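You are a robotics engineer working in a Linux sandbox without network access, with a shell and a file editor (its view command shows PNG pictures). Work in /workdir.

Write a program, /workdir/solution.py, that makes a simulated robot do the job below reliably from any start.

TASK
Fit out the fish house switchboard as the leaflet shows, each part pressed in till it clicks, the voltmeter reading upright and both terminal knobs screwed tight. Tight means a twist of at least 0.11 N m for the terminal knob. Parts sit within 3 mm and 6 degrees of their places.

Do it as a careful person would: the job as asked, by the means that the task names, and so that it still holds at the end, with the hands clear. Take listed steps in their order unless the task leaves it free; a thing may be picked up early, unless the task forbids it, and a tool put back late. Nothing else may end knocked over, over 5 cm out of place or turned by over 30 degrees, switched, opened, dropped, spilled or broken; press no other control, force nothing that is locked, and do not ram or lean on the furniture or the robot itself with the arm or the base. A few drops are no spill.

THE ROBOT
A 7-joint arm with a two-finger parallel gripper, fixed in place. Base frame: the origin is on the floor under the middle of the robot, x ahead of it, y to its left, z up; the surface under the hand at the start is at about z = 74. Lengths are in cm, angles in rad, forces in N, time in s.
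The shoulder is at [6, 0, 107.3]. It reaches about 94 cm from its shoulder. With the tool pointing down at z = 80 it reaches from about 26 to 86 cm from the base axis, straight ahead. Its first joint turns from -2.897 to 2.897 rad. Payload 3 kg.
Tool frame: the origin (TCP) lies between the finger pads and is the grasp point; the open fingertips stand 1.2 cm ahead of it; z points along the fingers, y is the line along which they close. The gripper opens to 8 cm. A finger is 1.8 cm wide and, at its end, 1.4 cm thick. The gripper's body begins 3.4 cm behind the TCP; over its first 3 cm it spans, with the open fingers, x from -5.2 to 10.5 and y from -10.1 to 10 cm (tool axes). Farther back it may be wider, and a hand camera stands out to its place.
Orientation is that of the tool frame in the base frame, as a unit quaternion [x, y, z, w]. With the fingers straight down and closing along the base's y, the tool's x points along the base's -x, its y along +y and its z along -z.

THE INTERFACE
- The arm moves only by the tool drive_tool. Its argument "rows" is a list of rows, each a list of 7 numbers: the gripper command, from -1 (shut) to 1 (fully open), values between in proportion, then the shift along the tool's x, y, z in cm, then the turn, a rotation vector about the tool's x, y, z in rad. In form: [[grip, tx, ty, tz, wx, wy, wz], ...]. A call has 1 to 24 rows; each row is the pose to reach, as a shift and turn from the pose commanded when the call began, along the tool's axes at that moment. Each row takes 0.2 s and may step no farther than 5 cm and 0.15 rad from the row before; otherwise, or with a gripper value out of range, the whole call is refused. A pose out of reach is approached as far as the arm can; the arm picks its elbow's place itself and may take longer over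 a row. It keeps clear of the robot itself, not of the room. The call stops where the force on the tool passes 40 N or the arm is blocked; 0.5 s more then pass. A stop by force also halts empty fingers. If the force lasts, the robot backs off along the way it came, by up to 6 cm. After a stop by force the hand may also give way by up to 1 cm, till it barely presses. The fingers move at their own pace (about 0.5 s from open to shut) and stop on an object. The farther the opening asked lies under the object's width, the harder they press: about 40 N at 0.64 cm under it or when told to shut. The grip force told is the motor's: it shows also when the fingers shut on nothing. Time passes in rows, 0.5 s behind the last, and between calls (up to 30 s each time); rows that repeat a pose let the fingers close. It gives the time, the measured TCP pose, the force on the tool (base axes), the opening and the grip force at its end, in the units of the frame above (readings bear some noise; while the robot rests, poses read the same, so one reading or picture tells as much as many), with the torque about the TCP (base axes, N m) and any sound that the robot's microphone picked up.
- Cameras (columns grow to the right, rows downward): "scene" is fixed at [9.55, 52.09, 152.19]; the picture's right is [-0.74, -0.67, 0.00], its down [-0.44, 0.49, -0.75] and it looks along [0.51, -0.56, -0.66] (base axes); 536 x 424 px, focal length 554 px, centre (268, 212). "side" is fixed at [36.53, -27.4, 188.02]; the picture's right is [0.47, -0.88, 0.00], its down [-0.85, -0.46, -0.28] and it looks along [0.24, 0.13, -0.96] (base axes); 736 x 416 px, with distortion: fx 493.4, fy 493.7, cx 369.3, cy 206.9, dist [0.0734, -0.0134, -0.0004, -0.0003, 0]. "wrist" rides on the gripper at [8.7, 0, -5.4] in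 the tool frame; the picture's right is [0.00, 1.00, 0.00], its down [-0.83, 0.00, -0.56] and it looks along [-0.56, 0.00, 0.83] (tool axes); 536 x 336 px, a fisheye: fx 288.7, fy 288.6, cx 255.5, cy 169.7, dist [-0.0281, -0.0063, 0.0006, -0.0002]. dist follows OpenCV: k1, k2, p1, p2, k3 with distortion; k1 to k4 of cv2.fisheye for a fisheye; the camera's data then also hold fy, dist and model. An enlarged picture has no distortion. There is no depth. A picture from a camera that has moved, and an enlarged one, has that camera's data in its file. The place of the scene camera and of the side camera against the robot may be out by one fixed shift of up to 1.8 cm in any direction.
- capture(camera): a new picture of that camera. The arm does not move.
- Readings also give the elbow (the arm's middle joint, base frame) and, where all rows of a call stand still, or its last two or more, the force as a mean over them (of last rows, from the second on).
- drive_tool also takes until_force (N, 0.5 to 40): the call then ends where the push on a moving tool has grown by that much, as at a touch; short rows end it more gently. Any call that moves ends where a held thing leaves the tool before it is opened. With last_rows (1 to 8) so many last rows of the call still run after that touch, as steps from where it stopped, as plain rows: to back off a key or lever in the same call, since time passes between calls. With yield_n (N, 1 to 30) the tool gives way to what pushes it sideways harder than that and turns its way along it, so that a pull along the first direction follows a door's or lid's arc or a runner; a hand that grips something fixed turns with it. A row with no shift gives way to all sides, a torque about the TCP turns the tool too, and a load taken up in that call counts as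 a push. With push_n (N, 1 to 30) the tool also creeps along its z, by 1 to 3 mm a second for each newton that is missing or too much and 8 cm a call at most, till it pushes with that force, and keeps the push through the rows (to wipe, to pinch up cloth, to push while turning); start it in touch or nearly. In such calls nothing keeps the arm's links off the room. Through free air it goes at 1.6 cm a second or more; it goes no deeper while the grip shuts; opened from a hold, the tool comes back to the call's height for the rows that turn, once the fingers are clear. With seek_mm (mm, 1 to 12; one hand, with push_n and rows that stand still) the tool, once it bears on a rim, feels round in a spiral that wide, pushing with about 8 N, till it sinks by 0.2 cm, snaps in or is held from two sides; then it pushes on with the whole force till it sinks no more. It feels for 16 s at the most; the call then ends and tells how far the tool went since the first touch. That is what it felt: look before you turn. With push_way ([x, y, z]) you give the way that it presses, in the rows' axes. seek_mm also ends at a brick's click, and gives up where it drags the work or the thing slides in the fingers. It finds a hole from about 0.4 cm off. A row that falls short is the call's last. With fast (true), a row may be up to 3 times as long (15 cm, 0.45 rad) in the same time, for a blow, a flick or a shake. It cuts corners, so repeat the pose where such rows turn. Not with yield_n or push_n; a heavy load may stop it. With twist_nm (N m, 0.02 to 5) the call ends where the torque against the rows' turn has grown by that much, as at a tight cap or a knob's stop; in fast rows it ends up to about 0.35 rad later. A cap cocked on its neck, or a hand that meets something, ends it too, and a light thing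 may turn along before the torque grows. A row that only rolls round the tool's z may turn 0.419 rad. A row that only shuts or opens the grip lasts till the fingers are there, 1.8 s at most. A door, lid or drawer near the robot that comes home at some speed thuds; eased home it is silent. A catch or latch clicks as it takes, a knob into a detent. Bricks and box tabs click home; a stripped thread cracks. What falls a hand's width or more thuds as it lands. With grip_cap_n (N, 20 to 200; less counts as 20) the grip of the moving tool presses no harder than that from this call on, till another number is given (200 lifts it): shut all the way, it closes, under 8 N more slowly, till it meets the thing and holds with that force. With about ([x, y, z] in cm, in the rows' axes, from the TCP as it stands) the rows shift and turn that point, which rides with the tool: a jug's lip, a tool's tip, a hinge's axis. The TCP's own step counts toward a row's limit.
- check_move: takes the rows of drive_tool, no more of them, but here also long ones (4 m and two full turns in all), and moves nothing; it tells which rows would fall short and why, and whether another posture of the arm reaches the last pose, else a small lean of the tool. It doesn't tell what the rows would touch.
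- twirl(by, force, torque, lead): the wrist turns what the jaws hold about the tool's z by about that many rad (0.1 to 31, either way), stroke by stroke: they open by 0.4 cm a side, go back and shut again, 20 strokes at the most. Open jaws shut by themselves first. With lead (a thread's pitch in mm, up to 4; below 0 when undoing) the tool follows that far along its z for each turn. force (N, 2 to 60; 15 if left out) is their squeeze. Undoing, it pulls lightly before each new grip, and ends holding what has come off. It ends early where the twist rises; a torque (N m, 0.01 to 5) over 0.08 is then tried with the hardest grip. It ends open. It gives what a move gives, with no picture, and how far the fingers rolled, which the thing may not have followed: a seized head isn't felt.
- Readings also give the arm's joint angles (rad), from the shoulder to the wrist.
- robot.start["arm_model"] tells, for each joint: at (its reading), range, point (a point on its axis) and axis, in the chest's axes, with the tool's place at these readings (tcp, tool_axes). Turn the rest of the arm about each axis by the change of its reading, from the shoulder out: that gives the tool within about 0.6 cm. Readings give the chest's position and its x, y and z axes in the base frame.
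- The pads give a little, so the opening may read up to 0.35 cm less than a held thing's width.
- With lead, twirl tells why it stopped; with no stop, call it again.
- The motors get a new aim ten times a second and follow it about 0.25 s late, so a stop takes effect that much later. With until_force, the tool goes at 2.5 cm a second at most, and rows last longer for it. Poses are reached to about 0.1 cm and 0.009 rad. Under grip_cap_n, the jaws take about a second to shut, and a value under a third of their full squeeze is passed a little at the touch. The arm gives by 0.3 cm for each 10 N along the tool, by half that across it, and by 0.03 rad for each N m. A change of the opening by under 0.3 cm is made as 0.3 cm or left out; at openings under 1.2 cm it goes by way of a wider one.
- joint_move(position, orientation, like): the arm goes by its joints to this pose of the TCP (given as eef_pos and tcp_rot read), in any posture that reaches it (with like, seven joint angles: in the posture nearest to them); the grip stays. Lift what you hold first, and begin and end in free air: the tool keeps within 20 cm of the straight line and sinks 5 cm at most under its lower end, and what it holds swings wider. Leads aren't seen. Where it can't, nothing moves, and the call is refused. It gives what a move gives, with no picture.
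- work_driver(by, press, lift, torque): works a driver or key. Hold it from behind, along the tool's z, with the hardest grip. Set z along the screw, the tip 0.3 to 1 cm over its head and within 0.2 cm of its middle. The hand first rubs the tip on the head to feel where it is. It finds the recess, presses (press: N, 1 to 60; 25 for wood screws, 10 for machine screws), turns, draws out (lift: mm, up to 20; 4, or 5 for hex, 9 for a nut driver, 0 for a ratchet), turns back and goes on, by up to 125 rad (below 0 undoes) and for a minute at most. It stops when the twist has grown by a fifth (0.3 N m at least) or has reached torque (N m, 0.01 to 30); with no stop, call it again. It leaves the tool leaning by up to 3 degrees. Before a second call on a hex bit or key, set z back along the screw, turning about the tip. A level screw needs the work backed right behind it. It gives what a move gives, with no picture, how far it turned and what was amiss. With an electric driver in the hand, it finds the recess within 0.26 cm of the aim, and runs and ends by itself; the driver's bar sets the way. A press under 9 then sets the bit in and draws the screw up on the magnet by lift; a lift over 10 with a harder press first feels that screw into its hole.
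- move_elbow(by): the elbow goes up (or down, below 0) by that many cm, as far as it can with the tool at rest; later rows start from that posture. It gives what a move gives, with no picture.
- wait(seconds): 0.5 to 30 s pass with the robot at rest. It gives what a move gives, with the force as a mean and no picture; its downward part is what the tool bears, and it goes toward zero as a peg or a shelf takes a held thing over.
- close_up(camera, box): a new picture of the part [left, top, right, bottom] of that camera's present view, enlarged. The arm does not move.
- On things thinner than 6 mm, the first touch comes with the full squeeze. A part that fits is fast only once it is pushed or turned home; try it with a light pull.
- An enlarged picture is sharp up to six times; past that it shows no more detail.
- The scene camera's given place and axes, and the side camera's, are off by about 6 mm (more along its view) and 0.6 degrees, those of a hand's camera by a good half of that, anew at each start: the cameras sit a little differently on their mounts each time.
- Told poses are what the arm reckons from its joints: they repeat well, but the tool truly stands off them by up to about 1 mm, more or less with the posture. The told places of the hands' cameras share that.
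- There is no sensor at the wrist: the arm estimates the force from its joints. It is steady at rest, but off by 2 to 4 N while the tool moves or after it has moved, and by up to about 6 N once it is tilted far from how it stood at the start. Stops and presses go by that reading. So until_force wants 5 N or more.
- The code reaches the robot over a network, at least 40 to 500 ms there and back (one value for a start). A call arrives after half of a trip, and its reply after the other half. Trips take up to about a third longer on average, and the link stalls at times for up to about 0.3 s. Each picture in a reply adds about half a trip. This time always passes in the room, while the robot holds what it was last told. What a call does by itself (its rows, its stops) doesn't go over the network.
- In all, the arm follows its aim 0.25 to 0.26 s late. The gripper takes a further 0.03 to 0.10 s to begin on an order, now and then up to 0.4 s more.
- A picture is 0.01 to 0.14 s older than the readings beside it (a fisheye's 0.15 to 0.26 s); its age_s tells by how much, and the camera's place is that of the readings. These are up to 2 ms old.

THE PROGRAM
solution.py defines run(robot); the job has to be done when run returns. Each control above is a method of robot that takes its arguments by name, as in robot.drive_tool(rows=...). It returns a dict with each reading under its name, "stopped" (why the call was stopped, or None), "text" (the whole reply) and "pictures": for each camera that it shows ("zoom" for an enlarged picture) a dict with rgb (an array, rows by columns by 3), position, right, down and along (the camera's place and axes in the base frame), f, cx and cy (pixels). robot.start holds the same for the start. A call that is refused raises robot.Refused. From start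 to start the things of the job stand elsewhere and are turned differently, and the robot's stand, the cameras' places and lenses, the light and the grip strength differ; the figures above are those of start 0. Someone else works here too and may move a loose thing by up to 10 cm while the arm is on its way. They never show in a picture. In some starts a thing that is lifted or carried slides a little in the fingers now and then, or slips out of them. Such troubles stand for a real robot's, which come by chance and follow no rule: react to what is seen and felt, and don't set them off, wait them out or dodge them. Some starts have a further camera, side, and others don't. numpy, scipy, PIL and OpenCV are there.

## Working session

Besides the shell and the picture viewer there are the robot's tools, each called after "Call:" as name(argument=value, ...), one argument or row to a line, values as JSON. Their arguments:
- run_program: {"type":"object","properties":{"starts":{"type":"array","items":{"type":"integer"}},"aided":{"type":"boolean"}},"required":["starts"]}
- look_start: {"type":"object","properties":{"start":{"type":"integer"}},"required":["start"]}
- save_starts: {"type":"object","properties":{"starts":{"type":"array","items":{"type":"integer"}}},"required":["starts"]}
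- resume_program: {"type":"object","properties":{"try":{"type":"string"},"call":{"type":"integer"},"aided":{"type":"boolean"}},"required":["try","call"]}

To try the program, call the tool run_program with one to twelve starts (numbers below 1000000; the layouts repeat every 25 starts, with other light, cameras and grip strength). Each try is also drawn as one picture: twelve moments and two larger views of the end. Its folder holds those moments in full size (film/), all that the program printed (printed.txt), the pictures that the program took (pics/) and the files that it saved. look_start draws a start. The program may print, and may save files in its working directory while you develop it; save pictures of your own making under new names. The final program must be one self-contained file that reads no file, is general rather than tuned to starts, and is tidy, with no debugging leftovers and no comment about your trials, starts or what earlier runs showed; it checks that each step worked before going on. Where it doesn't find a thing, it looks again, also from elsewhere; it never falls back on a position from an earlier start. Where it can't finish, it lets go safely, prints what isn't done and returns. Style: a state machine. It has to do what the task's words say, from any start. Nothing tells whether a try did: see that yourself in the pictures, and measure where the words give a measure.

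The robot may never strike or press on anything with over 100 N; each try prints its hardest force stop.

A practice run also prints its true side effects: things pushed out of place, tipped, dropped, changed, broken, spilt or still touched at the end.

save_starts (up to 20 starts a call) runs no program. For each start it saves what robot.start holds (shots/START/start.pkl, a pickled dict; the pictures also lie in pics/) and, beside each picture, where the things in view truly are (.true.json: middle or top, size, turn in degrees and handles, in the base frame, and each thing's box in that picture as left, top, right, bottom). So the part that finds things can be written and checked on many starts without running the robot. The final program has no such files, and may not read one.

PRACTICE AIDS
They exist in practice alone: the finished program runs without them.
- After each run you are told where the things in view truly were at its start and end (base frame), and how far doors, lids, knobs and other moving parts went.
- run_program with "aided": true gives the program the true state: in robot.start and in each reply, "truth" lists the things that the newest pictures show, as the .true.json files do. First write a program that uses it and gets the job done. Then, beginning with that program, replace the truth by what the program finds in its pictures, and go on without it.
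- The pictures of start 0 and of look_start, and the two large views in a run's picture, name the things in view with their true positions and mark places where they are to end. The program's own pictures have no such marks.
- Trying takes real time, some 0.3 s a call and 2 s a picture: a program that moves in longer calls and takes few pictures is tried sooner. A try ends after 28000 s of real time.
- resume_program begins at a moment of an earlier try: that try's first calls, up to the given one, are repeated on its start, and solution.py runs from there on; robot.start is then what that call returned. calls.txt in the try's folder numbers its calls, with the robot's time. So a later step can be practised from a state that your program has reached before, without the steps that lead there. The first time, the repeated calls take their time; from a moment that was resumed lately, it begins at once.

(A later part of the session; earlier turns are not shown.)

```bash
cd /workdir && cat src/c_vision.py src/d_arm.py src/e_hand.py
```

```text
# ---------------------------------------------------------------- colours

WOOD = np.array([170.0, 128.0, 84.0])

# Clusters of colour, once the bench is balanced to WOOD: the middle and the spread of
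# log(red / green), log(green / blue) and log(green).
CLUSTERS = [
    ("wood", (0.27, 0.39, 4.85), (0.04, 0.05, 0.28)),
    ("wood", (0.32, 0.44, 4.45), (0.05, 0.06, 0.25)),
    ("red", (1.25, 0.30, 3.90), (0.28, 0.16, 0.40)),
    ("orange", (0.60, 1.25, 4.65), (0.09, 0.42, 0.45)),
    ("yellow", (0.26, 1.45, 5.00), (0.07, 0.38, 0.35)),
    ("green", (-0.65, 0.72, 4.75), (0.32, 0.20, 0.50)),
    ("blue", (-0.40, -0.44, 4.55), (0.20, 0.15, 0.45)),
    ("dark", (0.10, 0.07, 3.80), (0.08, 0.08, 0.40)),
    ("dark", (0.23, 0.26, 3.60), (0.08, 0.11, 0.35)),
    ("pale", (0.07, 0.08, 5.05), (0.06, 0.07, 0.38)),
    ("pale", (0.16, 0.21, 4.95), (0.05, 0.06, 0.32)),
]
TONES = list(dict.fromkeys(name for name, _, _ in CLUSTERS))

# How well each tone speaks for a paint, from -1 (also for all that are left out) to 1.
SHOWS = {
    "red": {"red": 1, "dark": -0.3, "orange": -0.3},
    "orange": {"orange": 1, "red": 0, "wood": -0.6},
    "yellow": {"yellow": 1, "wood": -0.6},
    "green": {"green": 1, "dark": -0.2},
    "blue": {"blue": 1, "dark": -0.3},
    "dark": {"dark": 1, "pale": -0.2, "wood": -0.7},
    "ink": {"dark": 1, "pale": -0.5, "wood": -0.2},
    "slit": {"dark": 1, "wood": 0},
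    "recess": {"dark": 1, "pale": 0, "blue": 0},
    "grey": {"pale": 1, "dark": 0.5},
    "white": {"pale": 1, "dark": -0.5, "wood": -0.6},
    "clear": {"pale": 1, "dark": 0, "wood": -0.6},
    "ivory": {"pale": 1, "wood": -0.15},
    "slate": {"blue": 1, "pale": 0, "dark": 0},
    "metal": {"pale": 1, "dark": 0.2, "wood": -0.1},
    "chrome": {"pale": 0.3, "dark": 0.2, "wood": 0, "orange": -0.5},
    "brass": {"yellow": 1, "orange": 1, "wood": 0.3, "pale": 0},
    "timber": {"wood": 0},
    "bench": {tone: 0 for tone in TONES} | {"wood": 1, "pale": -1},
    "paper": {tone: 0.3 for tone in TONES} | {"pale": 1, "wood": -1},
    "any": {tone: 0 for tone in TONES},
}
SHOWS |= {colour + " print": {colour: 1, "pale": 0, "dark": 0, "wood": 0} for colour in ("red", "yellow", "blue")}
EVIDENCE = {paint: np.array([tones.get(tone, -1) for tone in TONES], np.float32) for paint, tones in SHOWS.items()}


def tones_of(rgb):
    """Each tone's share of every pixel."""
    logs = np.log(rgb + 8.0, dtype=np.float32)
    traits = np.stack([logs[..., 0] - logs[..., 1], logs[..., 1] - logs[..., 2], logs[..., 1]], -1)
    shares = np.zeros((*rgb.shape[:-1], len(TONES)), np.float32)
    for tone, middle, spread in CLUSTERS:
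        off = (((traits - np.float32(middle)) / np.float32(spread)) ** 2).sum(-1)
        shares[..., TONES.index(tone)] += (1 + off / 12) ** -7.5 / np.prod(spread)
    return shares / (shares.sum(-1, keepdims=True) + 1e-30)


def bench_balance(rgb):
    """The gains that bring the bench in this picture to WOOD."""
    pixels = rgb.reshape(-1, 3)[::7].astype(float) + 1
    warm = pixels[(pixels[:, 0] > 1.35 * pixels[:, 2]) & (pixels[:, 1] > 50)]
    return WOOD / np.median(warm if len(warm) > 100 else pixels, 0)


# ---------------------------------------------------------------- pictures

@dataclass
class Lens:
    """What is learnt about the wrist camera: how it truly sits on its mount, and its colour gains."""
    seating: np.ndarray = field(default_factory=lambda: np.eye(4))
    gains: np.ndarray = field(default_factory=lambda: np.ones(3))


class View:
    """An enlarged wrist picture with its camera."""

    def __init__(self, picture, lens, opening):
        self.raw, self.lens, self.opening = picture["rgb"], lens, opening
        self.f, self.centre = picture["f"], np.array([picture["cx"], picture["cy"]]) - 0.5
        axes = Rotation.from_matrix(np.c_[picture["right"], picture["down"], picture["along"]]).as_matrix()
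        self.told = pose(picture["position"], axes)
        self.tool = self.told @ inverse(CAMERA_MOUNT)
        self.shape = self.raw.shape[:2]

    @property
    def camera(self):
        return self.told @ self.lens.seating

    @property
    def eye(self):
        return self.camera[:3, 3]

    @cached_property
    def balanced(self):
        """The picture with the bench brought to WOOD. Overexposed red is told from the other two colours."""
        rgb = self.raw.astype(np.float32) * np.float32(self.lens.gains)
        likely = rgb[..., 1] * np.clip(rgb[..., 1] / (rgb[..., 2] + 1), 1, 1.45) ** 0.65
        rgb[..., 0] = np.maximum(rgb[..., 0], likely * (self.raw[..., 0] > 246))
        sample = rgb[::8, ::8]
        wood = tones_of(sample)[..., 0] > 0.8
        return rgb * np.float32(np.clip(WOOD[1] / np.median(sample[wood, 1]), 0.7, 1.4) if wood.mean() > 0.25 else 1)

    def colours(self, blur=0.7):
        return cv2.GaussianBlur(self.balanced, (0, 0), blur)

    def pixels_of(self, seen):
        """Pixels of points that are given in the camera's frame."""
        return seen[..., :2] / np.maximum(seen[..., 2:], 0.5) * self.f + self.centre

    def project(self, points):
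        return self.pixels_of(apply(inverse(self.camera), points))

    def on_level(self, pixels, height):
        rays = np.c_[(np.atleast_2d(pixels) - self.centre) / self.f, np.ones(len(np.atleast_2d(pixels)))]
        rays = rays @ self.camera[:3, :3].T
        return self.eye + rays * ((height - self.eye[2]) / np.minimum(rays[:, 2], -1e-3))[:, None]

    def hand(self, grown=0.1):
        return moved(fingers(self.opening, grown), self.tool)

    def shadow_of(self, solids):
        """The pixels that the solids cover."""
        mask = np.zeros(self.shape, np.uint8)
        for solid in solids:
            if not solid.is_print:
                fill(mask, self.project(solid.points), 1)
        return mask > 0

    def open_pixels(self, hidden_by=()):
        """The pixels that show neither the hand nor the given solids."""
        mask = ~self.shadow_of(self.hand(0.4) + list(hidden_by))
        mask[max(0, int(self.centre[1] + 0.68 * self.f)):] = False
        return mask

    def flatten(self, middle, half, step, hidden_by=()):
        """The colours as they lie on the level plane round a point (rows along y), and where they show."""
        offsets = (np.arange(2 * int(half / step) + 1) - int(half / step)) * step
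        points = middle + np.stack([*np.meshgrid(offsets, offsets), np.zeros((len(offsets),) * 2)], -1)
        where = self.project(points).astype(np.float32)
        blur = max(0.5, 0.35 * step * self.f / np.linalg.norm(middle - self.eye))
        rgb = cv2.remap(self.colours(blur), where, None, cv2.INTER_LINEAR)
        return rgb, cv2.remap(self.open_pixels(hidden_by).astype(np.uint8), where, None, cv2.INTER_NEAREST)

    def flat_tones(self, middle, half, step, hidden_by=()):
        rgb, shown = self.flatten(middle, half, step, hidden_by)
        return tones_of(rgb) * shown[..., None]


def fill(canvas, pixels, value):
    corners = cv2.convexHull(np.round(np.clip(pixels, -2e4, 2e4) * 8).astype(np.int32))
    cv2.fillConvexPoly(canvas, corners, value, shift=3)


def back_to_front(solids, eye):
    """The order in which to paint solids that are stacked along their frame's z."""
    order = sorted(range(len(solids)), key=lambda i: -abs(solids[i].middle[2] - eye[2]))
    return [i for i in order if not solids[i].is_print or solids[i].normals[-1] @ eye > solids[i].offsets[-1]]


# ---------------------------------------------------------------- rough search

@dataclass
class Match:
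    score: float
    share: float
    pose: np.ndarray


def search(view, solids, attitudes, middle, reach, step, hidden_by=()):
    """Slides each attitude of a shape over the level plane round a point.

    An attitude is the shape's pose with that point's x and y taken as zero. Returns the best match
    of each, scored by the colours and edges that speak for it and by their share of the whole.
    """
    corners = np.vstack([solid.points for solid in solids])
    starts = np.cumsum([0] + [len(solid.points) for solid in solids])
    under = pose((middle[0], middle[1], 0))
    flat = []
    for attitude in attitudes:
        rays = apply(under @ attitude, corners) - view.eye
        flat.append((view.eye + rays * ((middle[2] - view.eye[2]) / rays[:, 2:]) - middle)[:, :2] / step)
    size, slide = int(np.abs(flat).max()) + 2, int(reach / step)
    rgb, shown = view.flatten(middle, (size + slide + 0.5) * step, step, hidden_by)
    tones, root = tones_of(rgb) * shown[..., None], np.sqrt(rgb + 20)
    slopes = np.linalg.norm(np.concatenate(np.gradient(root, axis=(0, 1)), 2), axis=2) / root.mean(2)
    edges = 2 * (np.minimum(slopes / 0.05, 1) - 0.35) * cv2.erode(shown, np.ones((3, 3), np.uint8))
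    paints = list(dict.fromkeys(solid.paint for solid in solids))
    evidence = [np.ascontiguousarray(tones @ EVIDENCE[paint]) for paint in paints]
    matches = []
    for attitude, pixels in zip(attitudes, flat):
        stencil = np.zeros((2 * size + 1,) * 2, np.uint8)
        for i in back_to_front(solids, apply(inverse(under @ attitude), view.eye)):
            fill(stencil, pixels[starts[i]:starts[i + 1]] + size, paints.index(solids[i].paint) + 1)
        borders = cv2.morphologyEx(stencil, cv2.MORPH_GRADIENT, cv2.getStructuringElement(cv2.MORPH_CROSS, (3, 3))) > 0
        scores, whole = cv2.matchTemplate(edges, borders.astype(np.float32), cv2.TM_CCORR), borders.sum() + 1
        for k, paint in enumerate(paints):
            mask = (stencil == k + 1).astype(np.float32)
            scores += cv2.matchTemplate(evidence[k], mask, cv2.TM_CCORR)
            whole += mask.sum() * EVIDENCE[paint].max()
        _, best, _, where = cv2.minMaxLoc(scores)
        shift = (np.array(where) - len(scores) // 2) * step
        matches.append(Match(best * step ** 2, best / whole, pose((*shift, 0)) @ under @ attitude))
    return matches


def best_of(matches):
    return max(matches, key=lambda match: match.score)


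# ---------------------------------------------------------------- fine fit to edges

def outline(solids, eye, spacing, blockers=()):
    """Points on the edges that show from the eye, with outward normals and the paint inside them."""
    points, normals, owners = [], [], []
    for k, solid in enumerate(solids):
        facing = solid.normals @ eye > solid.offsets
        edges = solid.edges
        edges = edges[:len(edges) * facing[-1]] if solid.is_print else edges[facing[edges[:, 2]] != facing[edges[:, 3]]]
        first, run = solid.points[edges[:, 0]], solid.points[edges[:, 1]] - solid.points[edges[:, 0]]
        lengths = np.linalg.norm(run, axis=1)
        if lengths.sum() < spacing:
            continue
        marks = np.arange(spacing / 2, lengths.sum(), spacing)
        edge = np.searchsorted(np.cumsum(lengths), marks)
        left = np.cumsum(lengths)[edge] - marks
        keep = np.minimum(left, lengths[edge] - left) >= solid.fillet
        edge, left = edge[keep], left[keep]
        out = unit(np.cross(run[edge], first[edge] - eye))
        out *= np.sign(((first[edge] - solid.middle) * out).sum(1))[:, None]
        corner = sum(np.abs((out * solid.normals[edges[edge, side]]).sum(1)) for side in (2, 3)) - 1
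        points.append(first[edge] + run[edge] * (1 - left / lengths[edge])[:, None])
        normals.append(np.c_[out, solid.fillet * corner])
        owners.append(np.full(len(edge), k))
    if not points:
        return np.zeros((0, 3)), np.zeros((0, 3)), np.zeros(0, str)
    points, normals, owners = np.vstack(points), np.vstack(normals), np.concatenate(owners)
    normals, rounding = normals[:, :3], normals[:, 3:]
    everything = list(solids) + list(blockers)
    paints = np.array([solid.paint for solid in solids] + ["any"] * len(blockers) + ["nothing"])
    inside, _ = cast(everything, eye, unit(points - 0.015 * normals - eye))
    outside, behind = cast(everything, eye, unit(points + 0.04 * normals - eye))
    covered = (paints[outside] == "any") & (behind < np.linalg.norm(points - eye, axis=1) + 0.5)
    keep = (inside == owners) & (paints[outside] != paints[owners]) & (paints[owners] != "any") & ~covered
    return (points - normals * rounding)[keep], normals[keep], paints[owners[keep]]


def find_edges(colours, pixels, normals, paints, reach):
    """For each point, how far along its normal the likeliest edge lies, and how clear it is (0 to 1)."""
    steps = np.arange(-reach - 3, reach + 3.5)
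    line = pixels[:, None] + steps[None, :, None] * normals[:, None]
    aside = normals[:, None, ::-1] * (-1.5, 1.5)
    profile = sum(cv2.remap(colours, (line + k * aside).astype(np.float32), None, cv2.INTER_LINEAR,
                            borderMode=cv2.BORDER_REPLICATE) for k in (-1, 0, 1)) / 3
    root = np.sqrt(profile + 20)
    slope = np.linalg.norm(root[:, 2:] - root[:, :-2], axis=2) / root[:, 1:-1].mean(2)
    fits = (tones_of(profile) * np.array([EVIDENCE[paint] for paint in paints])[:, None]).sum(2)
    drop = np.clip(fits[:, :-6] - fits[:, 6:], -0.2, 1)
    before, here, after = slope[:, 1:-3], slope[:, 2:-2], slope[:, 3:-1]
    steps = steps[3:-3]
    merit = np.minimum(here, 0.5) * (0.3 + drop) * np.exp(-0.5 * (steps / reach) ** 2)
    merit *= (here >= before) & (here >= after)
    rows, k = np.arange(len(pixels)), merit.argmax(1)
    a, b, c = before[rows, k], here[rows, k], after[rows, k]
    offsets = steps[k] + np.clip(0.5 * (a - c) / np.minimum(a - 2 * b + c, -1e-6), -0.5, 0.5)
    return offsets, np.clip((b - 0.015) / 0.06, 0, 1) * (merit[rows, k] > 0)


@dataclass
class Fit:
    values: np.ndarray
    support: float
    length: float
    doubt: np.ndarray


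def align(solids, views, place, spread, reach, spacing=0.1, blockers=lambda view: ()):
    """Lays a shape's edges on those of the pictures.

    place(values, view) gives the shape's pose in a view's camera; the values start at zero and are
    expected to stay within their spread. The fit tells what share of the outline found an edge, how
    long that outline is and how uncertain each value remains.
    """
    spread = np.asarray(spread, float)
    values = np.zeros(len(spread))
    pictures = [view.colours() for view in views]
    in_front = [moved(view.hand() + list(blockers(view)), inverse(view.camera)) for view in views]
    support, length, doubt = 0.0, 0.0, spread
    for stage in np.geomspace(reach, 0.04, 3 + int(np.log2(reach / 0.04))):
        slopes, misses, weights, grains = [], [], [], []
        for view, colours, front in zip(views, pictures, in_front):
            seen = place(values, view)
            points, normals, paints = outline(solids, inverse(seen)[:3, 3], spacing, moved(front, inverse(seen)))
            ahead = apply(seen, points)
            pixels = view.pixels_of(ahead)
            shown = ((pixels > 3) & (pixels < np.array(view.shape[::-1]) - 4)).all(1) & (ahead[:, 2] > 2)
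            shown &= ahead[:, 1] < 0.7 * ahead[:, 2]
            if shown.sum() < 3:
                continue
            points, normals, paints, pixels = points[shown], normals[shown], paints[shown], pixels[shown]
            normals = unit(view.pixels_of(apply(seen, points + 0.01 * normals)) - pixels)
            grain = np.median(ahead[shown, 2]) / view.f
            offsets, clearness = find_edges(colours, pixels, normals, paints, max(2, round(stage / grain)))
            shifts = [view.pixels_of(apply(place(values + 1e-5 * one, view), points)) - pixels
                      for one in np.eye(len(values))]
            slopes.append((np.array(shifts) * normals).sum(2).T * grain / 1e-5)
            misses.append(offsets * grain)
            weights.append(clearness)
            grains.append(np.full(len(offsets), max(0.6 * grain, 0.012)))
        if not slopes:
            return Fit(values, 0.0, 0.0, spread)
        slopes, misses, weights, grains = (np.concatenate(part) for part in (slopes, misses, weights, grains))
        change = np.zeros(len(values))
        for _ in range(6):
            trust = weights * spacing / (2 * grains) ** 2
            trust = trust / (1 + ((misses - slopes @ change) / np.maximum(grains, stage / 3)) ** 2)
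            normal = slopes.T @ (slopes * trust[:, None]) + np.diag(spread ** -2)
            change = np.linalg.solve(normal, slopes.T @ (trust * misses) - values / spread ** 2)
        values = values + change
        support = np.mean(weights * (np.abs(misses - slopes @ change) < 2.5 * grains))
        length, doubt = len(misses) * spacing, np.sqrt(np.diag(np.linalg.inv(normal)))
    return Fit(values, support, length, doubt)


def about(guess, middle, values):
    """The guess, shifted and turned about a point of it along the base's axes."""
    pivot = pose(apply(guess, middle))
    return pivot @ nudge(values) @ inverse(pivot) @ guess


def refine(solids, views, guess, spread, reach, middle=(0, 0, 0), **options):
    """The pose near the guess that fits the pictures best, and the fit."""
    fit = align(solids, views, lambda values, view: inverse(view.camera) @ about(guess, middle, values),
                spread, reach, **options)
    return about(guess, middle, fit.values), fit


def on_a_level(shift, degrees, height=0.03):
    """The spread of a pose that is free only to slide and turn on what it rests on."""
    return [shift, shift, height, 0.002, 0.002, np.radians(degrees)]


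# ---------------------------------------------------------------- the arm's kinematics

TOOL_DOWN = np.diag([-1.0, 1.0, -1.0])


def swing_and_twist(axes):
    """Splits tool axes into a lean from straight down (rotation vectors) and a heading (rad)."""
    axes = np.asarray(axes).reshape(-1, 3, 3)
    along = axes[:, :, 2]
    swing = unit(np.cross(-Z, along)) * np.arccos(np.clip(-along[:, 2], -1, 1))[:, None]
    level = Rotation.from_rotvec(-swing).as_matrix() @ axes
    return swing, np.arctan2(-level[:, 1, 0], -level[:, 0, 0])


def tool_axes(swing, twist):
    return (Rotation.from_rotvec(swing) * Rotation.from_rotvec(np.outer(twist, Z))).as_matrix() @ TOOL_DOWN


def leaning(place, facing, tilt):
    """A tool pose whose camera lies on the side of that heading, and whose fingers are swung that way by the tilt."""
    return pose(place) @ turn(Z, facing + 180) @ pose(axes=TOOL_DOWN) @ turn(Y, tilt)


class Kinematics:
    """Forward and inverse kinematics for many poses at once."""

    def __init__(self, start):
        model = start["arm_model"]
        chest = pose(start["chest position"], np.transpose(start["chest axes"]))
        self.at = np.array(model["at"])
        self.low, self.high = np.transpose(model["range"])
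        self.points = apply(chest, model["point"])
        self.axes = unit(np.array(model["axis"]) @ chest[:3, :3].T)
        self.tool = chest @ pose(model["tcp"], np.transpose(model["tool_axes"]))
        self.shoulder = self.points[0]
        self.skew = np.array([np.cross(np.eye(3), axis) for axis in self.axes])

    def forward(self, joints):
        """Tool poses, and each joint's point and axis."""
        count = len(joints)
        turned, shift = np.tile(np.eye(3), (count, 1, 1)), np.zeros((count, 3))
        points, axes = np.zeros((2, count, 7, 3))
        for j, skew in enumerate(self.skew):
            points[:, j], axes[:, j] = turned @ self.points[j] + shift, turned @ self.axes[j]
            angle = (joints[:, j] - self.at[j])[:, None, None]
            turned = turned @ (np.eye(3) + np.sin(angle) * skew + (1 - np.cos(angle)) * (skew @ skew))
            shift = points[:, j] - turned @ self.points[j]
        return poses_from(shift, turned) @ self.tool, points, axes

    def bearing(self, places):
        offset = np.asarray(places).reshape(-1, 3) - self.shoulder
        return np.arctan2(offset[:, 1], offset[:, 0])

    def roll_for(self, targets):
        """The last joint's angle that goes with each pose's heading, within that joint's range."""
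        middle = (self.low[6] + self.high[6]) / 2
        roll = self.bearing(targets[:, :3, 3]) - swing_and_twist(targets[:, :3, :3])[1]
        return (roll - middle + np.pi) % (2 * np.pi) - np.pi + middle

    def solve(self, targets, rolls=None, spare=0.1):
        """Elbow-up joint angles for the poses, and whether each one is reached."""
        targets = np.asarray(targets).reshape(-1, 4, 4)
        joints = np.tile([0, 0.4, 0, 1.6, 0, 1.1, 0], (len(targets), 1))
        joints[:, 0] = self.bearing(targets[:, :3, 3])
        joints[:, 6] = self.roll_for(targets) if rolls is None else rolls
        low, high = self.low + spare, self.high - spare
        low[3] = 0.5
        joints = np.clip(joints, low, high)
        for step in range(45):
            tools, points, axes = self.forward(joints)
            miss = np.c_[(targets[:, :3, 3] - tools[:, :3, 3]) / 30,
                         Rotation.from_matrix(targets[:, :3, :3] @ tools[:, :3, :3].transpose(0, 2, 1)).as_rotvec()]
            jacobian = np.concatenate([np.cross(axes, tools[:, None, :3, 3] - points) / 30, axes], 2)
            free = np.where((joints <= low) | (joints >= high), 0.05, 1.0)[:, :, None]
            ease = np.zeros_like(joints)
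            ease[:, 2] = -0.3 * joints[:, 2] * (step < 25)
            wanted = miss - (ease[:, :, None] * jacobian).sum(1)
            normal = jacobian.transpose(0, 2, 1) @ (free * jacobian) + (2e-2 if step < 15 else 1e-3) * np.eye(6)
            change = ((free * jacobian) @ np.linalg.solve(normal, wanted[:, :, None]))[:, :, 0] + ease
            joints = np.clip(joints + change * np.minimum(1, 0.3 / np.abs(change).max(1, initial=1e-9))[:, None],
                             low, high)
        reached = (np.linalg.norm(miss[:, :3], axis=1) < 0.12 / 30) & (np.linalg.norm(miss[:, 3:], axis=1) < 0.01)
        return joints, reached

    def links(self, joints):
        """Boxes that cover the forearm and the wrist: their poses and half sizes."""
        _, points, axes = self.forward(joints)
        elbow, wrist, across = points[:, 3], points[:, 5], axes[:, 5]
        level = unit(np.cross(across, Z + 1e-3 * X))
        forearm = unit(elbow - wrist)
        beside = unit(np.cross(forearm, across))
        poses = [poses_from(wrist, np.stack([across, level, np.cross(across, level)], 2)),
                 poses_from((elbow + wrist) / 2, np.stack([np.cross(beside, forearm), beside, forearm], 2))]
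        return np.stack(poses, 1), np.array([(12.0, 5.2, 5.4), (9.0, 6.5, 17.0)])


# ---------------------------------------------------------------- the hand

ROW_SHIFT, ROW_TURN, ROWS_A_CALL = 4.5, 0.13, 24
WRIST_PICTURE, WRIST_CENTRE, WRIST_F = (536, 336), np.array([255.5, 169.7]), 288.7


def straight(start, end, step=ROW_SHIFT):
    """Evenly spaced poses from just after the start up to the end."""
    shift = end[:3, 3] - start[:3, 3]
    spin = Rotation.from_matrix(end[:3, :3] @ start[:3, :3].T).as_rotvec()
    count = max(1, int(np.ceil(max(np.linalg.norm(shift) / step, np.linalg.norm(spin) / ROW_TURN))))
    shares = np.arange(1, count + 1)[:, None] / count
    return list(poses_from(start[:3, 3] + shares * shift, Rotation.from_rotvec(shares * spin).as_matrix() @ start[:3, :3]))


class Hand:
    """The robot's controls in terms of poses, with its newest readings."""

    def __init__(self, robot):
        self.robot, self.arm, self.lens = robot, Kinematics(robot.start), Lens()
        self.command = 1.0
        self.note(robot.start)
        self.aim = self.pose

    def note(self, reply):
        self.reply = reply
        self.pose = pose(reply["eef_pos"], Rotation.from_quat(reply["tcp_rot"]).as_matrix())
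        self.joints, self.force = np.array(reply["joint angles"]), np.array(reply["ft_force"])
        self.opening = reply["gripper_width"]
        return reply["stopped"]

    def drive(self, path, **options):
        """Goes through the poses, a row for each, and tells why it was stopped, if it was."""
        path = list(path)
        while path:
            sixes = [as_six(inverse(self.aim) @ target) for target in path[:ROWS_A_CALL]]
            steps = np.linalg.norm(np.diff(sixes, axis=0)[:, 3:], axis=1)
            count = 1 + np.argmax(np.r_[steps > 0.148, True])
            rows = [[self.command, *six.tolist()] for six in sixes[:count]]
            if self.note(self.robot.drive_tool(rows=rows, **options)):
                self.aim = self.pose
                return self.reply["stopped"]
            self.aim, path = path[count - 1], path[count:]
        return None

    def move(self, target, step=ROW_SHIFT, **options):
        return self.drive(straight(self.aim, target, step), **options)

    def set_jaws(self, opening, **options):
        self.command = float(np.clip(2 * opening / FULL_OPENING - 1, -1, 1))
        self.drive([self.aim], **options)

    def feel_down(self, lowest, step, push=3.0):
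        """Sinks in short steps, down to a height at the most, and tells whether something bears the hand."""
        free = self.force[2]
        while self.aim[2, 3] > lowest + 0.01:
            stopped = self.move(raised(self.aim, -min(step, self.aim[2, 3] - lowest)))
            if stopped or (self.force[2] - free > push and self.pose[2, 3] - self.aim[2, 3] > 0.08):
                return True
        return False

    def swing_to(self, target, joints):
        """Goes by the joints, in a posture like the given one."""
        self.note(self.robot.joint_move(position=target[:3, 3].tolist(), like=joints.tolist(),
                                        orientation=Rotation.from_matrix(target[:3, :3]).as_quat().tolist()))
        self.aim = self.pose if self.reply["stopped"] else target

    def look(self, point=None, half=None):
        """An enlarged wrist picture: of all that lies ahead, or of so many cm round a point."""
        frame = [55, 0, 456, 320]
        if point is not None:
            ahead = apply(inverse(self.pose @ CAMERA_MOUNT @ self.lens.seating), point)
            middle = WRIST_CENTRE + WRIST_F * unit(ahead[:2]) * np.radians(angle_between(ahead, Z))
            size = np.clip(WRIST_F * np.arctan(half / np.linalg.norm(ahead)), 25, 160)
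            middle = np.clip(middle, size, np.subtract(WRIST_PICTURE, size))
            frame = [int(edge) for edge in (*(middle - size), *(middle + size))]
        return View(self.robot.close_up(camera="wrist", box=frame)["pictures"]["zoom"], self.lens, self.opening)
```

```bash
cd /workdir && cat src/f_room.py src/g_finding.py
```

```text
# ---------------------------------------------------------------- the room

@dataclass(eq=False)
class Part:
    kind: Kind
    pose: np.ndarray

    @property
    def middle(self):
        return apply(self.pose, self.kind.middle)

    @property
    def slant(self):
        return angle_between(self.pose[:3, 2], Z)

    @property
    def floor(self):
        return apply(self.pose, self.kind.points)[:, 2].min()

    @property
    def hull(self):
        return moved(self.kind.hull, self.pose)

    @property
    def solids(self):
        return moved(self.kind.solids, self.pose)


@dataclass
class Room:
    """What is known of the bench and of all that is on it."""
    board: np.ndarray
    leaflet: np.ndarray = None
    rack: np.ndarray = None
    loose: list = field(default_factory=list)
    fitted: list = field(default_factory=list)

    @property
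    def bench(self):
        return self.board[2, 3] - BOARD_HEIGHT

    def on_bench(self, x, y, height=0.0):
        return apply(self.board, (x, y, height - BOARD_HEIGHT))

    def fixtures(self):
        """All that stays where it is. Till the leaflet is found, it is taken to stand right behind the board."""
        guesses = [self.board @ pose((x, 12, -BOARD_HEIGHT)) for x in (-12, 12)]
        solids = moved(BOARD, self.board)
        for leaflet in guesses if self.leaflet is None else [self.leaflet]:
            solids += moved(LEAFLET + EASEL, leaflet)
        solids += [] if self.rack is None else moved(RACK, self.rack)
        return solids + [solid for part in self.fitted for solid in part.hull]

    def obstacles(self, without=(), also=()):
        loose = [solid for part in self.loose if part not in without for solid in part.hull]
        return Blocks(self.fixtures() + moved(WALLS, self.board) + loose + list(also))


# ---------------------------------------------------------------- ways through the room

BODY_BLOCKS, FINGER_BLOCKS = Blocks(HAND_BODY, 0.1), Blocks(fingers(0))
ROLL_SPARE, OVER_PARTS = 0.3, 5.2


class Pilot:
    """Finds poses and paths in which the arm keeps clear of the room."""

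    def __init__(self, hand, room):
        self.hand, self.arm, self.room = hand, hand.arm, room

    def hand_gaps(self, tools, openings, world):
        boxes = np.tile(FINGER_BLOCKS.poses, (len(tools), 1, 1, 1))
        boxes[:, :, 1, 3] += np.sign(boxes[:, :, 1, 3]) * np.reshape(openings, (-1, 1)) / 2
        return np.min([world.gaps(tools[:, None] @ boxes, FINGER_BLOCKS.halves), world.gaps_to(BODY_BLOCKS, tools),
                       BODY_BLOCKS.lowest(tools) - self.room.bench], 0)

    def arm_fits(self, tools, world, rolls=None):
        """Whether the arm reaches each pose, with its links clear of the room."""
        joints, reached = self.arm.solve(tools, rolls)
        if rolls is None:
            reached &= (joints[:, 6] > self.arm.low[6] + ROLL_SPARE) & (joints[:, 6] < self.arm.high[6] - ROLL_SPARE)
        links, halves = self.arm.links(joints)
        return reached & (world.gaps(links, halves) > 0.8) & (links[:, 0, 2, 3] - halves[0, 2] > self.room.bench + 1)

    def hover(self, tools, load=None):
        """The poses right over these in which the hand and its load pass over any loose part."""
        lowest = np.min([blocks.lowest(tools) for blocks in (FINGER_BLOCKS, BODY_BLOCKS, load) if blocks], 0)
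        return poses_from(tools[:, :3, 3] + np.outer(np.maximum(self.room.bench + OVER_PARTS - lowest, 2.5), Z),
                          tools[:, :3, :3])

    def present_roll(self):
        roll = self.arm.roll_for(self.hand.aim[None])[0]
        return roll + 2 * np.pi * np.round((self.hand.joints[6] - roll) / (2 * np.pi))

    def crossing(self, start, goal, bulge):
        """Poses from the start to the goal, bowed to one side, and the last joint's angle in each."""
        ends = np.array([start, goal])
        chord = goal[:3, 3] - start[:3, 3]
        bearings, rolls = self.arm.bearing(ends[:, :3, 3]), [self.present_roll(), self.arm.roll_for(goal[None])[0]]
        leans = Rotation.from_rotvec(np.outer(-bearings, Z)).apply(swing_and_twist(ends[:, :3, :3])[0])
        for count in (*range(1, 12), *range(12, 200, 3)):
            shares = np.linspace(0, 1, count + 1)[:, None]
            places = start[:3, 3] + shares * chord + bulge * np.sin(np.pi * shares) * unit(np.cross(Z, chord))
            bearing, roll = self.arm.bearing(places), np.linspace(*rolls, count + 1)
            swing = Rotation.from_rotvec(np.outer(bearing, Z)).apply(leans[0] + shares * (leans[1] - leans[0]))
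            axes = tool_axes(swing, bearing - roll)
            turns = Rotation.from_matrix(axes[1:] @ axes[:-1].transpose(0, 2, 1)).magnitude()
            if turns.max() <= ROW_TURN and np.linalg.norm(np.diff(places, axis=0), axis=1).max() <= ROW_SHIFT:
                break
        return poses_from(places, axes)[1:], roll[1:]

    def route(self, goal, world, load=None, shunned=None):
        """A short clear path to the goal: up, across and down. The load also keeps out of the shunned blocks."""
        start, opening = self.hand.aim, self.hand.opening
        distance = np.linalg.norm((goal - start)[:2, 3])
        ways = [(lift, bulge) for lift in (0, 2, 4, 7, 11, 16, 23) for bulge in (0, 6, -6, 12, -12, 20, -20, 30, -30)
                if abs(bulge) < distance + 1e-3]
        for margin in (1.2, 0.3):
            for lift, bulge in sorted(ways, key=lambda way: way[0] + 0.3 * abs(way[1])):
                top = min(start[2, 3], goal[2, 3]) + lift
                up, over = (raised(end, max(0, top - end[2, 3])) for end in (start, goal))
                across, rolls = self.crossing(up, over, bulge)
                lowest = min(blocks.lowest(across).min() for blocks in (FINGER_BLOCKS, BODY_BLOCKS, load) if blocks)
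                if lowest < self.room.bench + OVER_PARTS - 0.7:
                    continue
                gaps = self.hand_gaps(across, opening, world)
                if load:
                    gaps = np.minimum(gaps, world.gaps_to(load, across))
                if load and shunned and margin > 1:
                    gaps = np.minimum(gaps, shunned.gaps_to(load, across) + margin)
                if gaps.min() >= margin and self.arm_fits(across, world, rolls).all():
                    return ((straight(start, up) if top > start[2, 3] else []) + list(across)
                            + (straight(over, goal) if top > goal[2, 3] else []))
        return None

    def efforts(self, tools, start=None):
        """How much of a journey it is to each pose, roughly in seconds."""
        roll = self.present_roll() if start is None else self.arm.roll_for(start[None])[0]
        start = self.hand.aim if start is None else start
        return (np.abs(self.arm.roll_for(tools) - roll) * 1.5 + np.arccos(np.clip(tools[:, :3, 2] @ start[:3, 2], -1, 1))
                + np.linalg.norm(tools[:, :3, 3] - start[:3, 3], axis=1) / 22)

    def viewpoints(self, target, distance, facing=None, tilts=(0, 24, 45)):
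        """Poses from which the camera looks down on a point, the handiest first."""
        tools, costs = [], []
        for side, tilt in itertools.product(range(0, 360, 30), tilts):
            tool = leaning((0, 0, 0), side + heading(target - self.arm.shoulder), tilt)
            camera = tool @ CAMERA_MOUNT @ turn(X, 10)
            eye = target - distance * camera[:3, 2]
            blocked = cast(self.room.fixtures(), eye, camera[None, :3, 2])[1][0] < distance - 2
            tools.append(pose(eye - camera[:3, 3]) @ tool)
            costs.append(abs(tilt - 24) / 15 + 20 * blocked + (0 if facing is None else abs(wrapped(side - facing)) / 3))
        tools, world = np.array(tools), self.room.obstacles()
        good = (self.hand_gaps(tools, FULL_OPENING, world) > 2) & self.arm_fits(tools, world)
        order = np.argsort(costs + self.efforts(tools))
        return list(tools[order[good[order]]])


# ---------------------------------------------------------------- finding things

def find_board(view, bench):
    """The board's pose in a wide picture, or None."""
    middle = view.on_level(view.centre - (0, 0.1 * view.f), bench + BOARD_HEIGHT)[0]
    attitudes = [pose(middle[2] * Z) @ turn(Z, yaw) for yaw in range(0, 360, 6)]
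    match = best_of(search(view, [solid for solid in BOARD if solid.radius > 1], attitudes, middle, 36, 0.6))
    board, fit = refine(BOARD, [view], match.pose, on_a_level(1, 5, 0.5), 1.0, spacing=0.3)
    return board if fit.support > 0.55 and fit.length > 100 else None


def calibrate(lens, room, views, reach, height_spread):
    """Fits the camera's seating and the board's pose together, and tells how well they agree with the pictures."""
    seating, board = lens.seating, room.board
    fit = align(BOARD, views, lambda x, view: inverse(view.told @ seating @ nudge(x[:6])) @ about(board, (0, 0, 0), x[6:]),
                [0.6] * 3 + [0.012] * 3 + on_a_level(1, 3, height_spread), reach, spacing=0.25)
    lens.seating, room.board = seating @ nudge(fit.values[:6]), about(board, (0, 0, 0), fit.values[6:])
    return fit.support


def find_leaflet(view, room):
    """The leaflet's pose behind the board, or None."""
    attitudes = [pose(room.bench * Z) @ turn(Z, heading(room.board[:3, 0]) + yaw) for yaw in range(-24, 25, 3)]
    match = best_of(search(view, LEAFLET_FOOT, attitudes, room.on_bench(0, 20), 20, 0.6,
                           hidden_by=moved(BOARD, room.board)))
    leaflet, fit = refine(LEAFLET, [view], match.pose, on_a_level(1, 3), 1.0, spacing=0.4)
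    return leaflet if fit.support > 0.5 and fit.length > 25 else None


def find_rack(view, room):
    """The likeliest pose of the rack, which is told from the bench only by its six slits; or None."""
    step, middle = 0.15, view.on_level(view.centre, room.bench + RACK_HEIGHT)[0]
    rgb, shown = view.flatten(middle, 30, step, room.fixtures())
    timber = cv2.blur(tones_of(rgb)[..., 0] * shown, (21, 21)) > 0.75
    slits = cv2.morphologyEx(np.log(rgb.sum(2) + 30), cv2.MORPH_BLACKHAT, np.ones((5, 5), np.uint8))
    slits = cv2.dilate(slits, np.ones((3, 3), np.uint8)) * timber
    best = Match(0.08, 0, None)
    for yaw in range(0, 180, 2):
        marks = apply(turn(Z, yaw), [(x + dx, y, 0) for x, y in RACK_SLOTS for dx in (-0.5, 0, 0.5)])
        scores = np.min([np.roll(slits, -np.round(mark[1::-1] / step).astype(int), (0, 1)) for mark in marks], 0)
        _, score, _, where = cv2.minMaxLoc(cv2.blur(scores, (3, 3)))
        if score > best.score:
            best = Match(score, 0, pose(middle + (*(np.array(where) - len(scores) // 2) * step, 0)) @ turn(Z, yaw))
    return best.pose


def foreign_pixels(view, room):
    """Which pixels look at the bench from near enough, and which of those show something else."""
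    pixels = np.indices(view.shape)[::-1].reshape(2, -1).T
    spots = view.on_level(pixels, room.bench)
    near = np.linalg.norm(spots - view.eye, axis=1) < min(55, 2.2 * (view.eye[2] - room.bench))
    within = (np.abs(apply(inverse(room.board), spots)[:, :2]) < BENCH_HALF).all(1)
    looked = (near & within).reshape(view.shape) & view.open_pixels(s for s in room.fixtures() if s.paint != "timber")
    looked = ndimage.binary_erosion(looked, iterations=3)
    return looked, looked & ndimage.binary_opening(tones_of(view.colours())[..., 0] < 0.5, np.ones((3, 3)))


def blobs(view, mask, level):
    """The middle and the radius of each patch of the mask that is large enough for a part."""
    labels, count = ndimage.label(ndimage.binary_closing(mask, iterations=2))
    found = []
    for label in range(1, count + 1):
        spots = view.on_level(np.argwhere(labels == label)[:, ::-1], level)
        middle = spots.mean(0)
        if len(spots) * (np.linalg.norm(middle - view.eye) / view.f) ** 2 > 0.4:
            found.append((middle, np.linalg.norm(spots - middle, axis=1).max()))
    return found


def marks_of(kind):
    """Points spread over the dark prints on a part's face."""
    marks = []
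    for solid in kind.solids:
        if solid.paint in ("ink", "red print"):
            a, b, c, d = solid.points[4:]
            marks += [a + along * (d - a) + across * (b - a + along * (c - d - b + a))
                      for along in np.linspace(0.1, 0.9, 5) for across in (0.25, 0.5, 0.75)]
    return np.array(marks)


def turned_to_marks(view, kind, guess):
    """A round part's pose, turned about its axis till its prints lie on the darkest spots."""
    marks = marks_of(kind)
    if not kind.is_round or not len(marks) or angle_between(guess[:3, 2], view.eye - guess[:3, 3]) > 70:
        return guess
    turns = [guess @ turn(Z, yaw) for yaw in range(0, kind.repeat, 2)]
    where = view.project(np.array([apply(turned, marks) for turned in turns])).astype(np.float32)
    return turns[np.log(cv2.remap(view.colours(1.5)[..., 1], where, None, cv2.INTER_LINEAR) + 8).sum(1).argmin()]


def recognise(view, middle, reach, level, kinds, others=()):
    """The part that best explains what rests on a level near a point, or None."""
    area = view.flat_tones(middle, reach + 1, 0.1, others).sum((0, 1)) * 0.1 ** 2
    guesses = []
    for kind in kinds:
        if area[TONES.index(kind.colour)] < 0.25:
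            continue
        step = max(0.06, kind.radius / 25)
        for rest in kind.rests:
            yaws = range(0, max(kind.repeat, 1) if abs(rest[2, 2]) > 0.9 else 360, 10)
            centre = view.on_level(view.project(middle), level + 1.3 * apply(rest, kind.middle)[2])[0]
            matches = search(view, kind.solids, [pose(level * Z) @ turn(Z, yaw) @ rest for yaw in yaws],
                             centre, reach, step, hidden_by=others)
            scores = np.array([match.score for match in matches])
            peaks = np.flatnonzero((scores >= np.roll(scores, 1)) & (scores >= np.roll(scores, -1)))
            guesses += [(kind, matches[i]) for i in peaks[np.argsort(-scores[peaks])][:1 if kind.is_round and rest is kind.rests[0] else 4]]
    guesses.sort(key=lambda guess: -guess[1].score)
    results = []
    for kind, match in guesses[:14]:
        if match.score > max(0.2, 0.5 * guesses[0][1].score):
            found = match.pose
            for reach in (0.25, 0.1):
                found, fit = refine(kind.solids, [view], turned_to_marks(view, kind, found), on_a_level(0.3, 10), reach,
                                    middle=kind.middle, spacing=kind.radius / 20, blockers=lambda _: others)
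            results.append((match, fit, Part(kind, found)))
    return results
```

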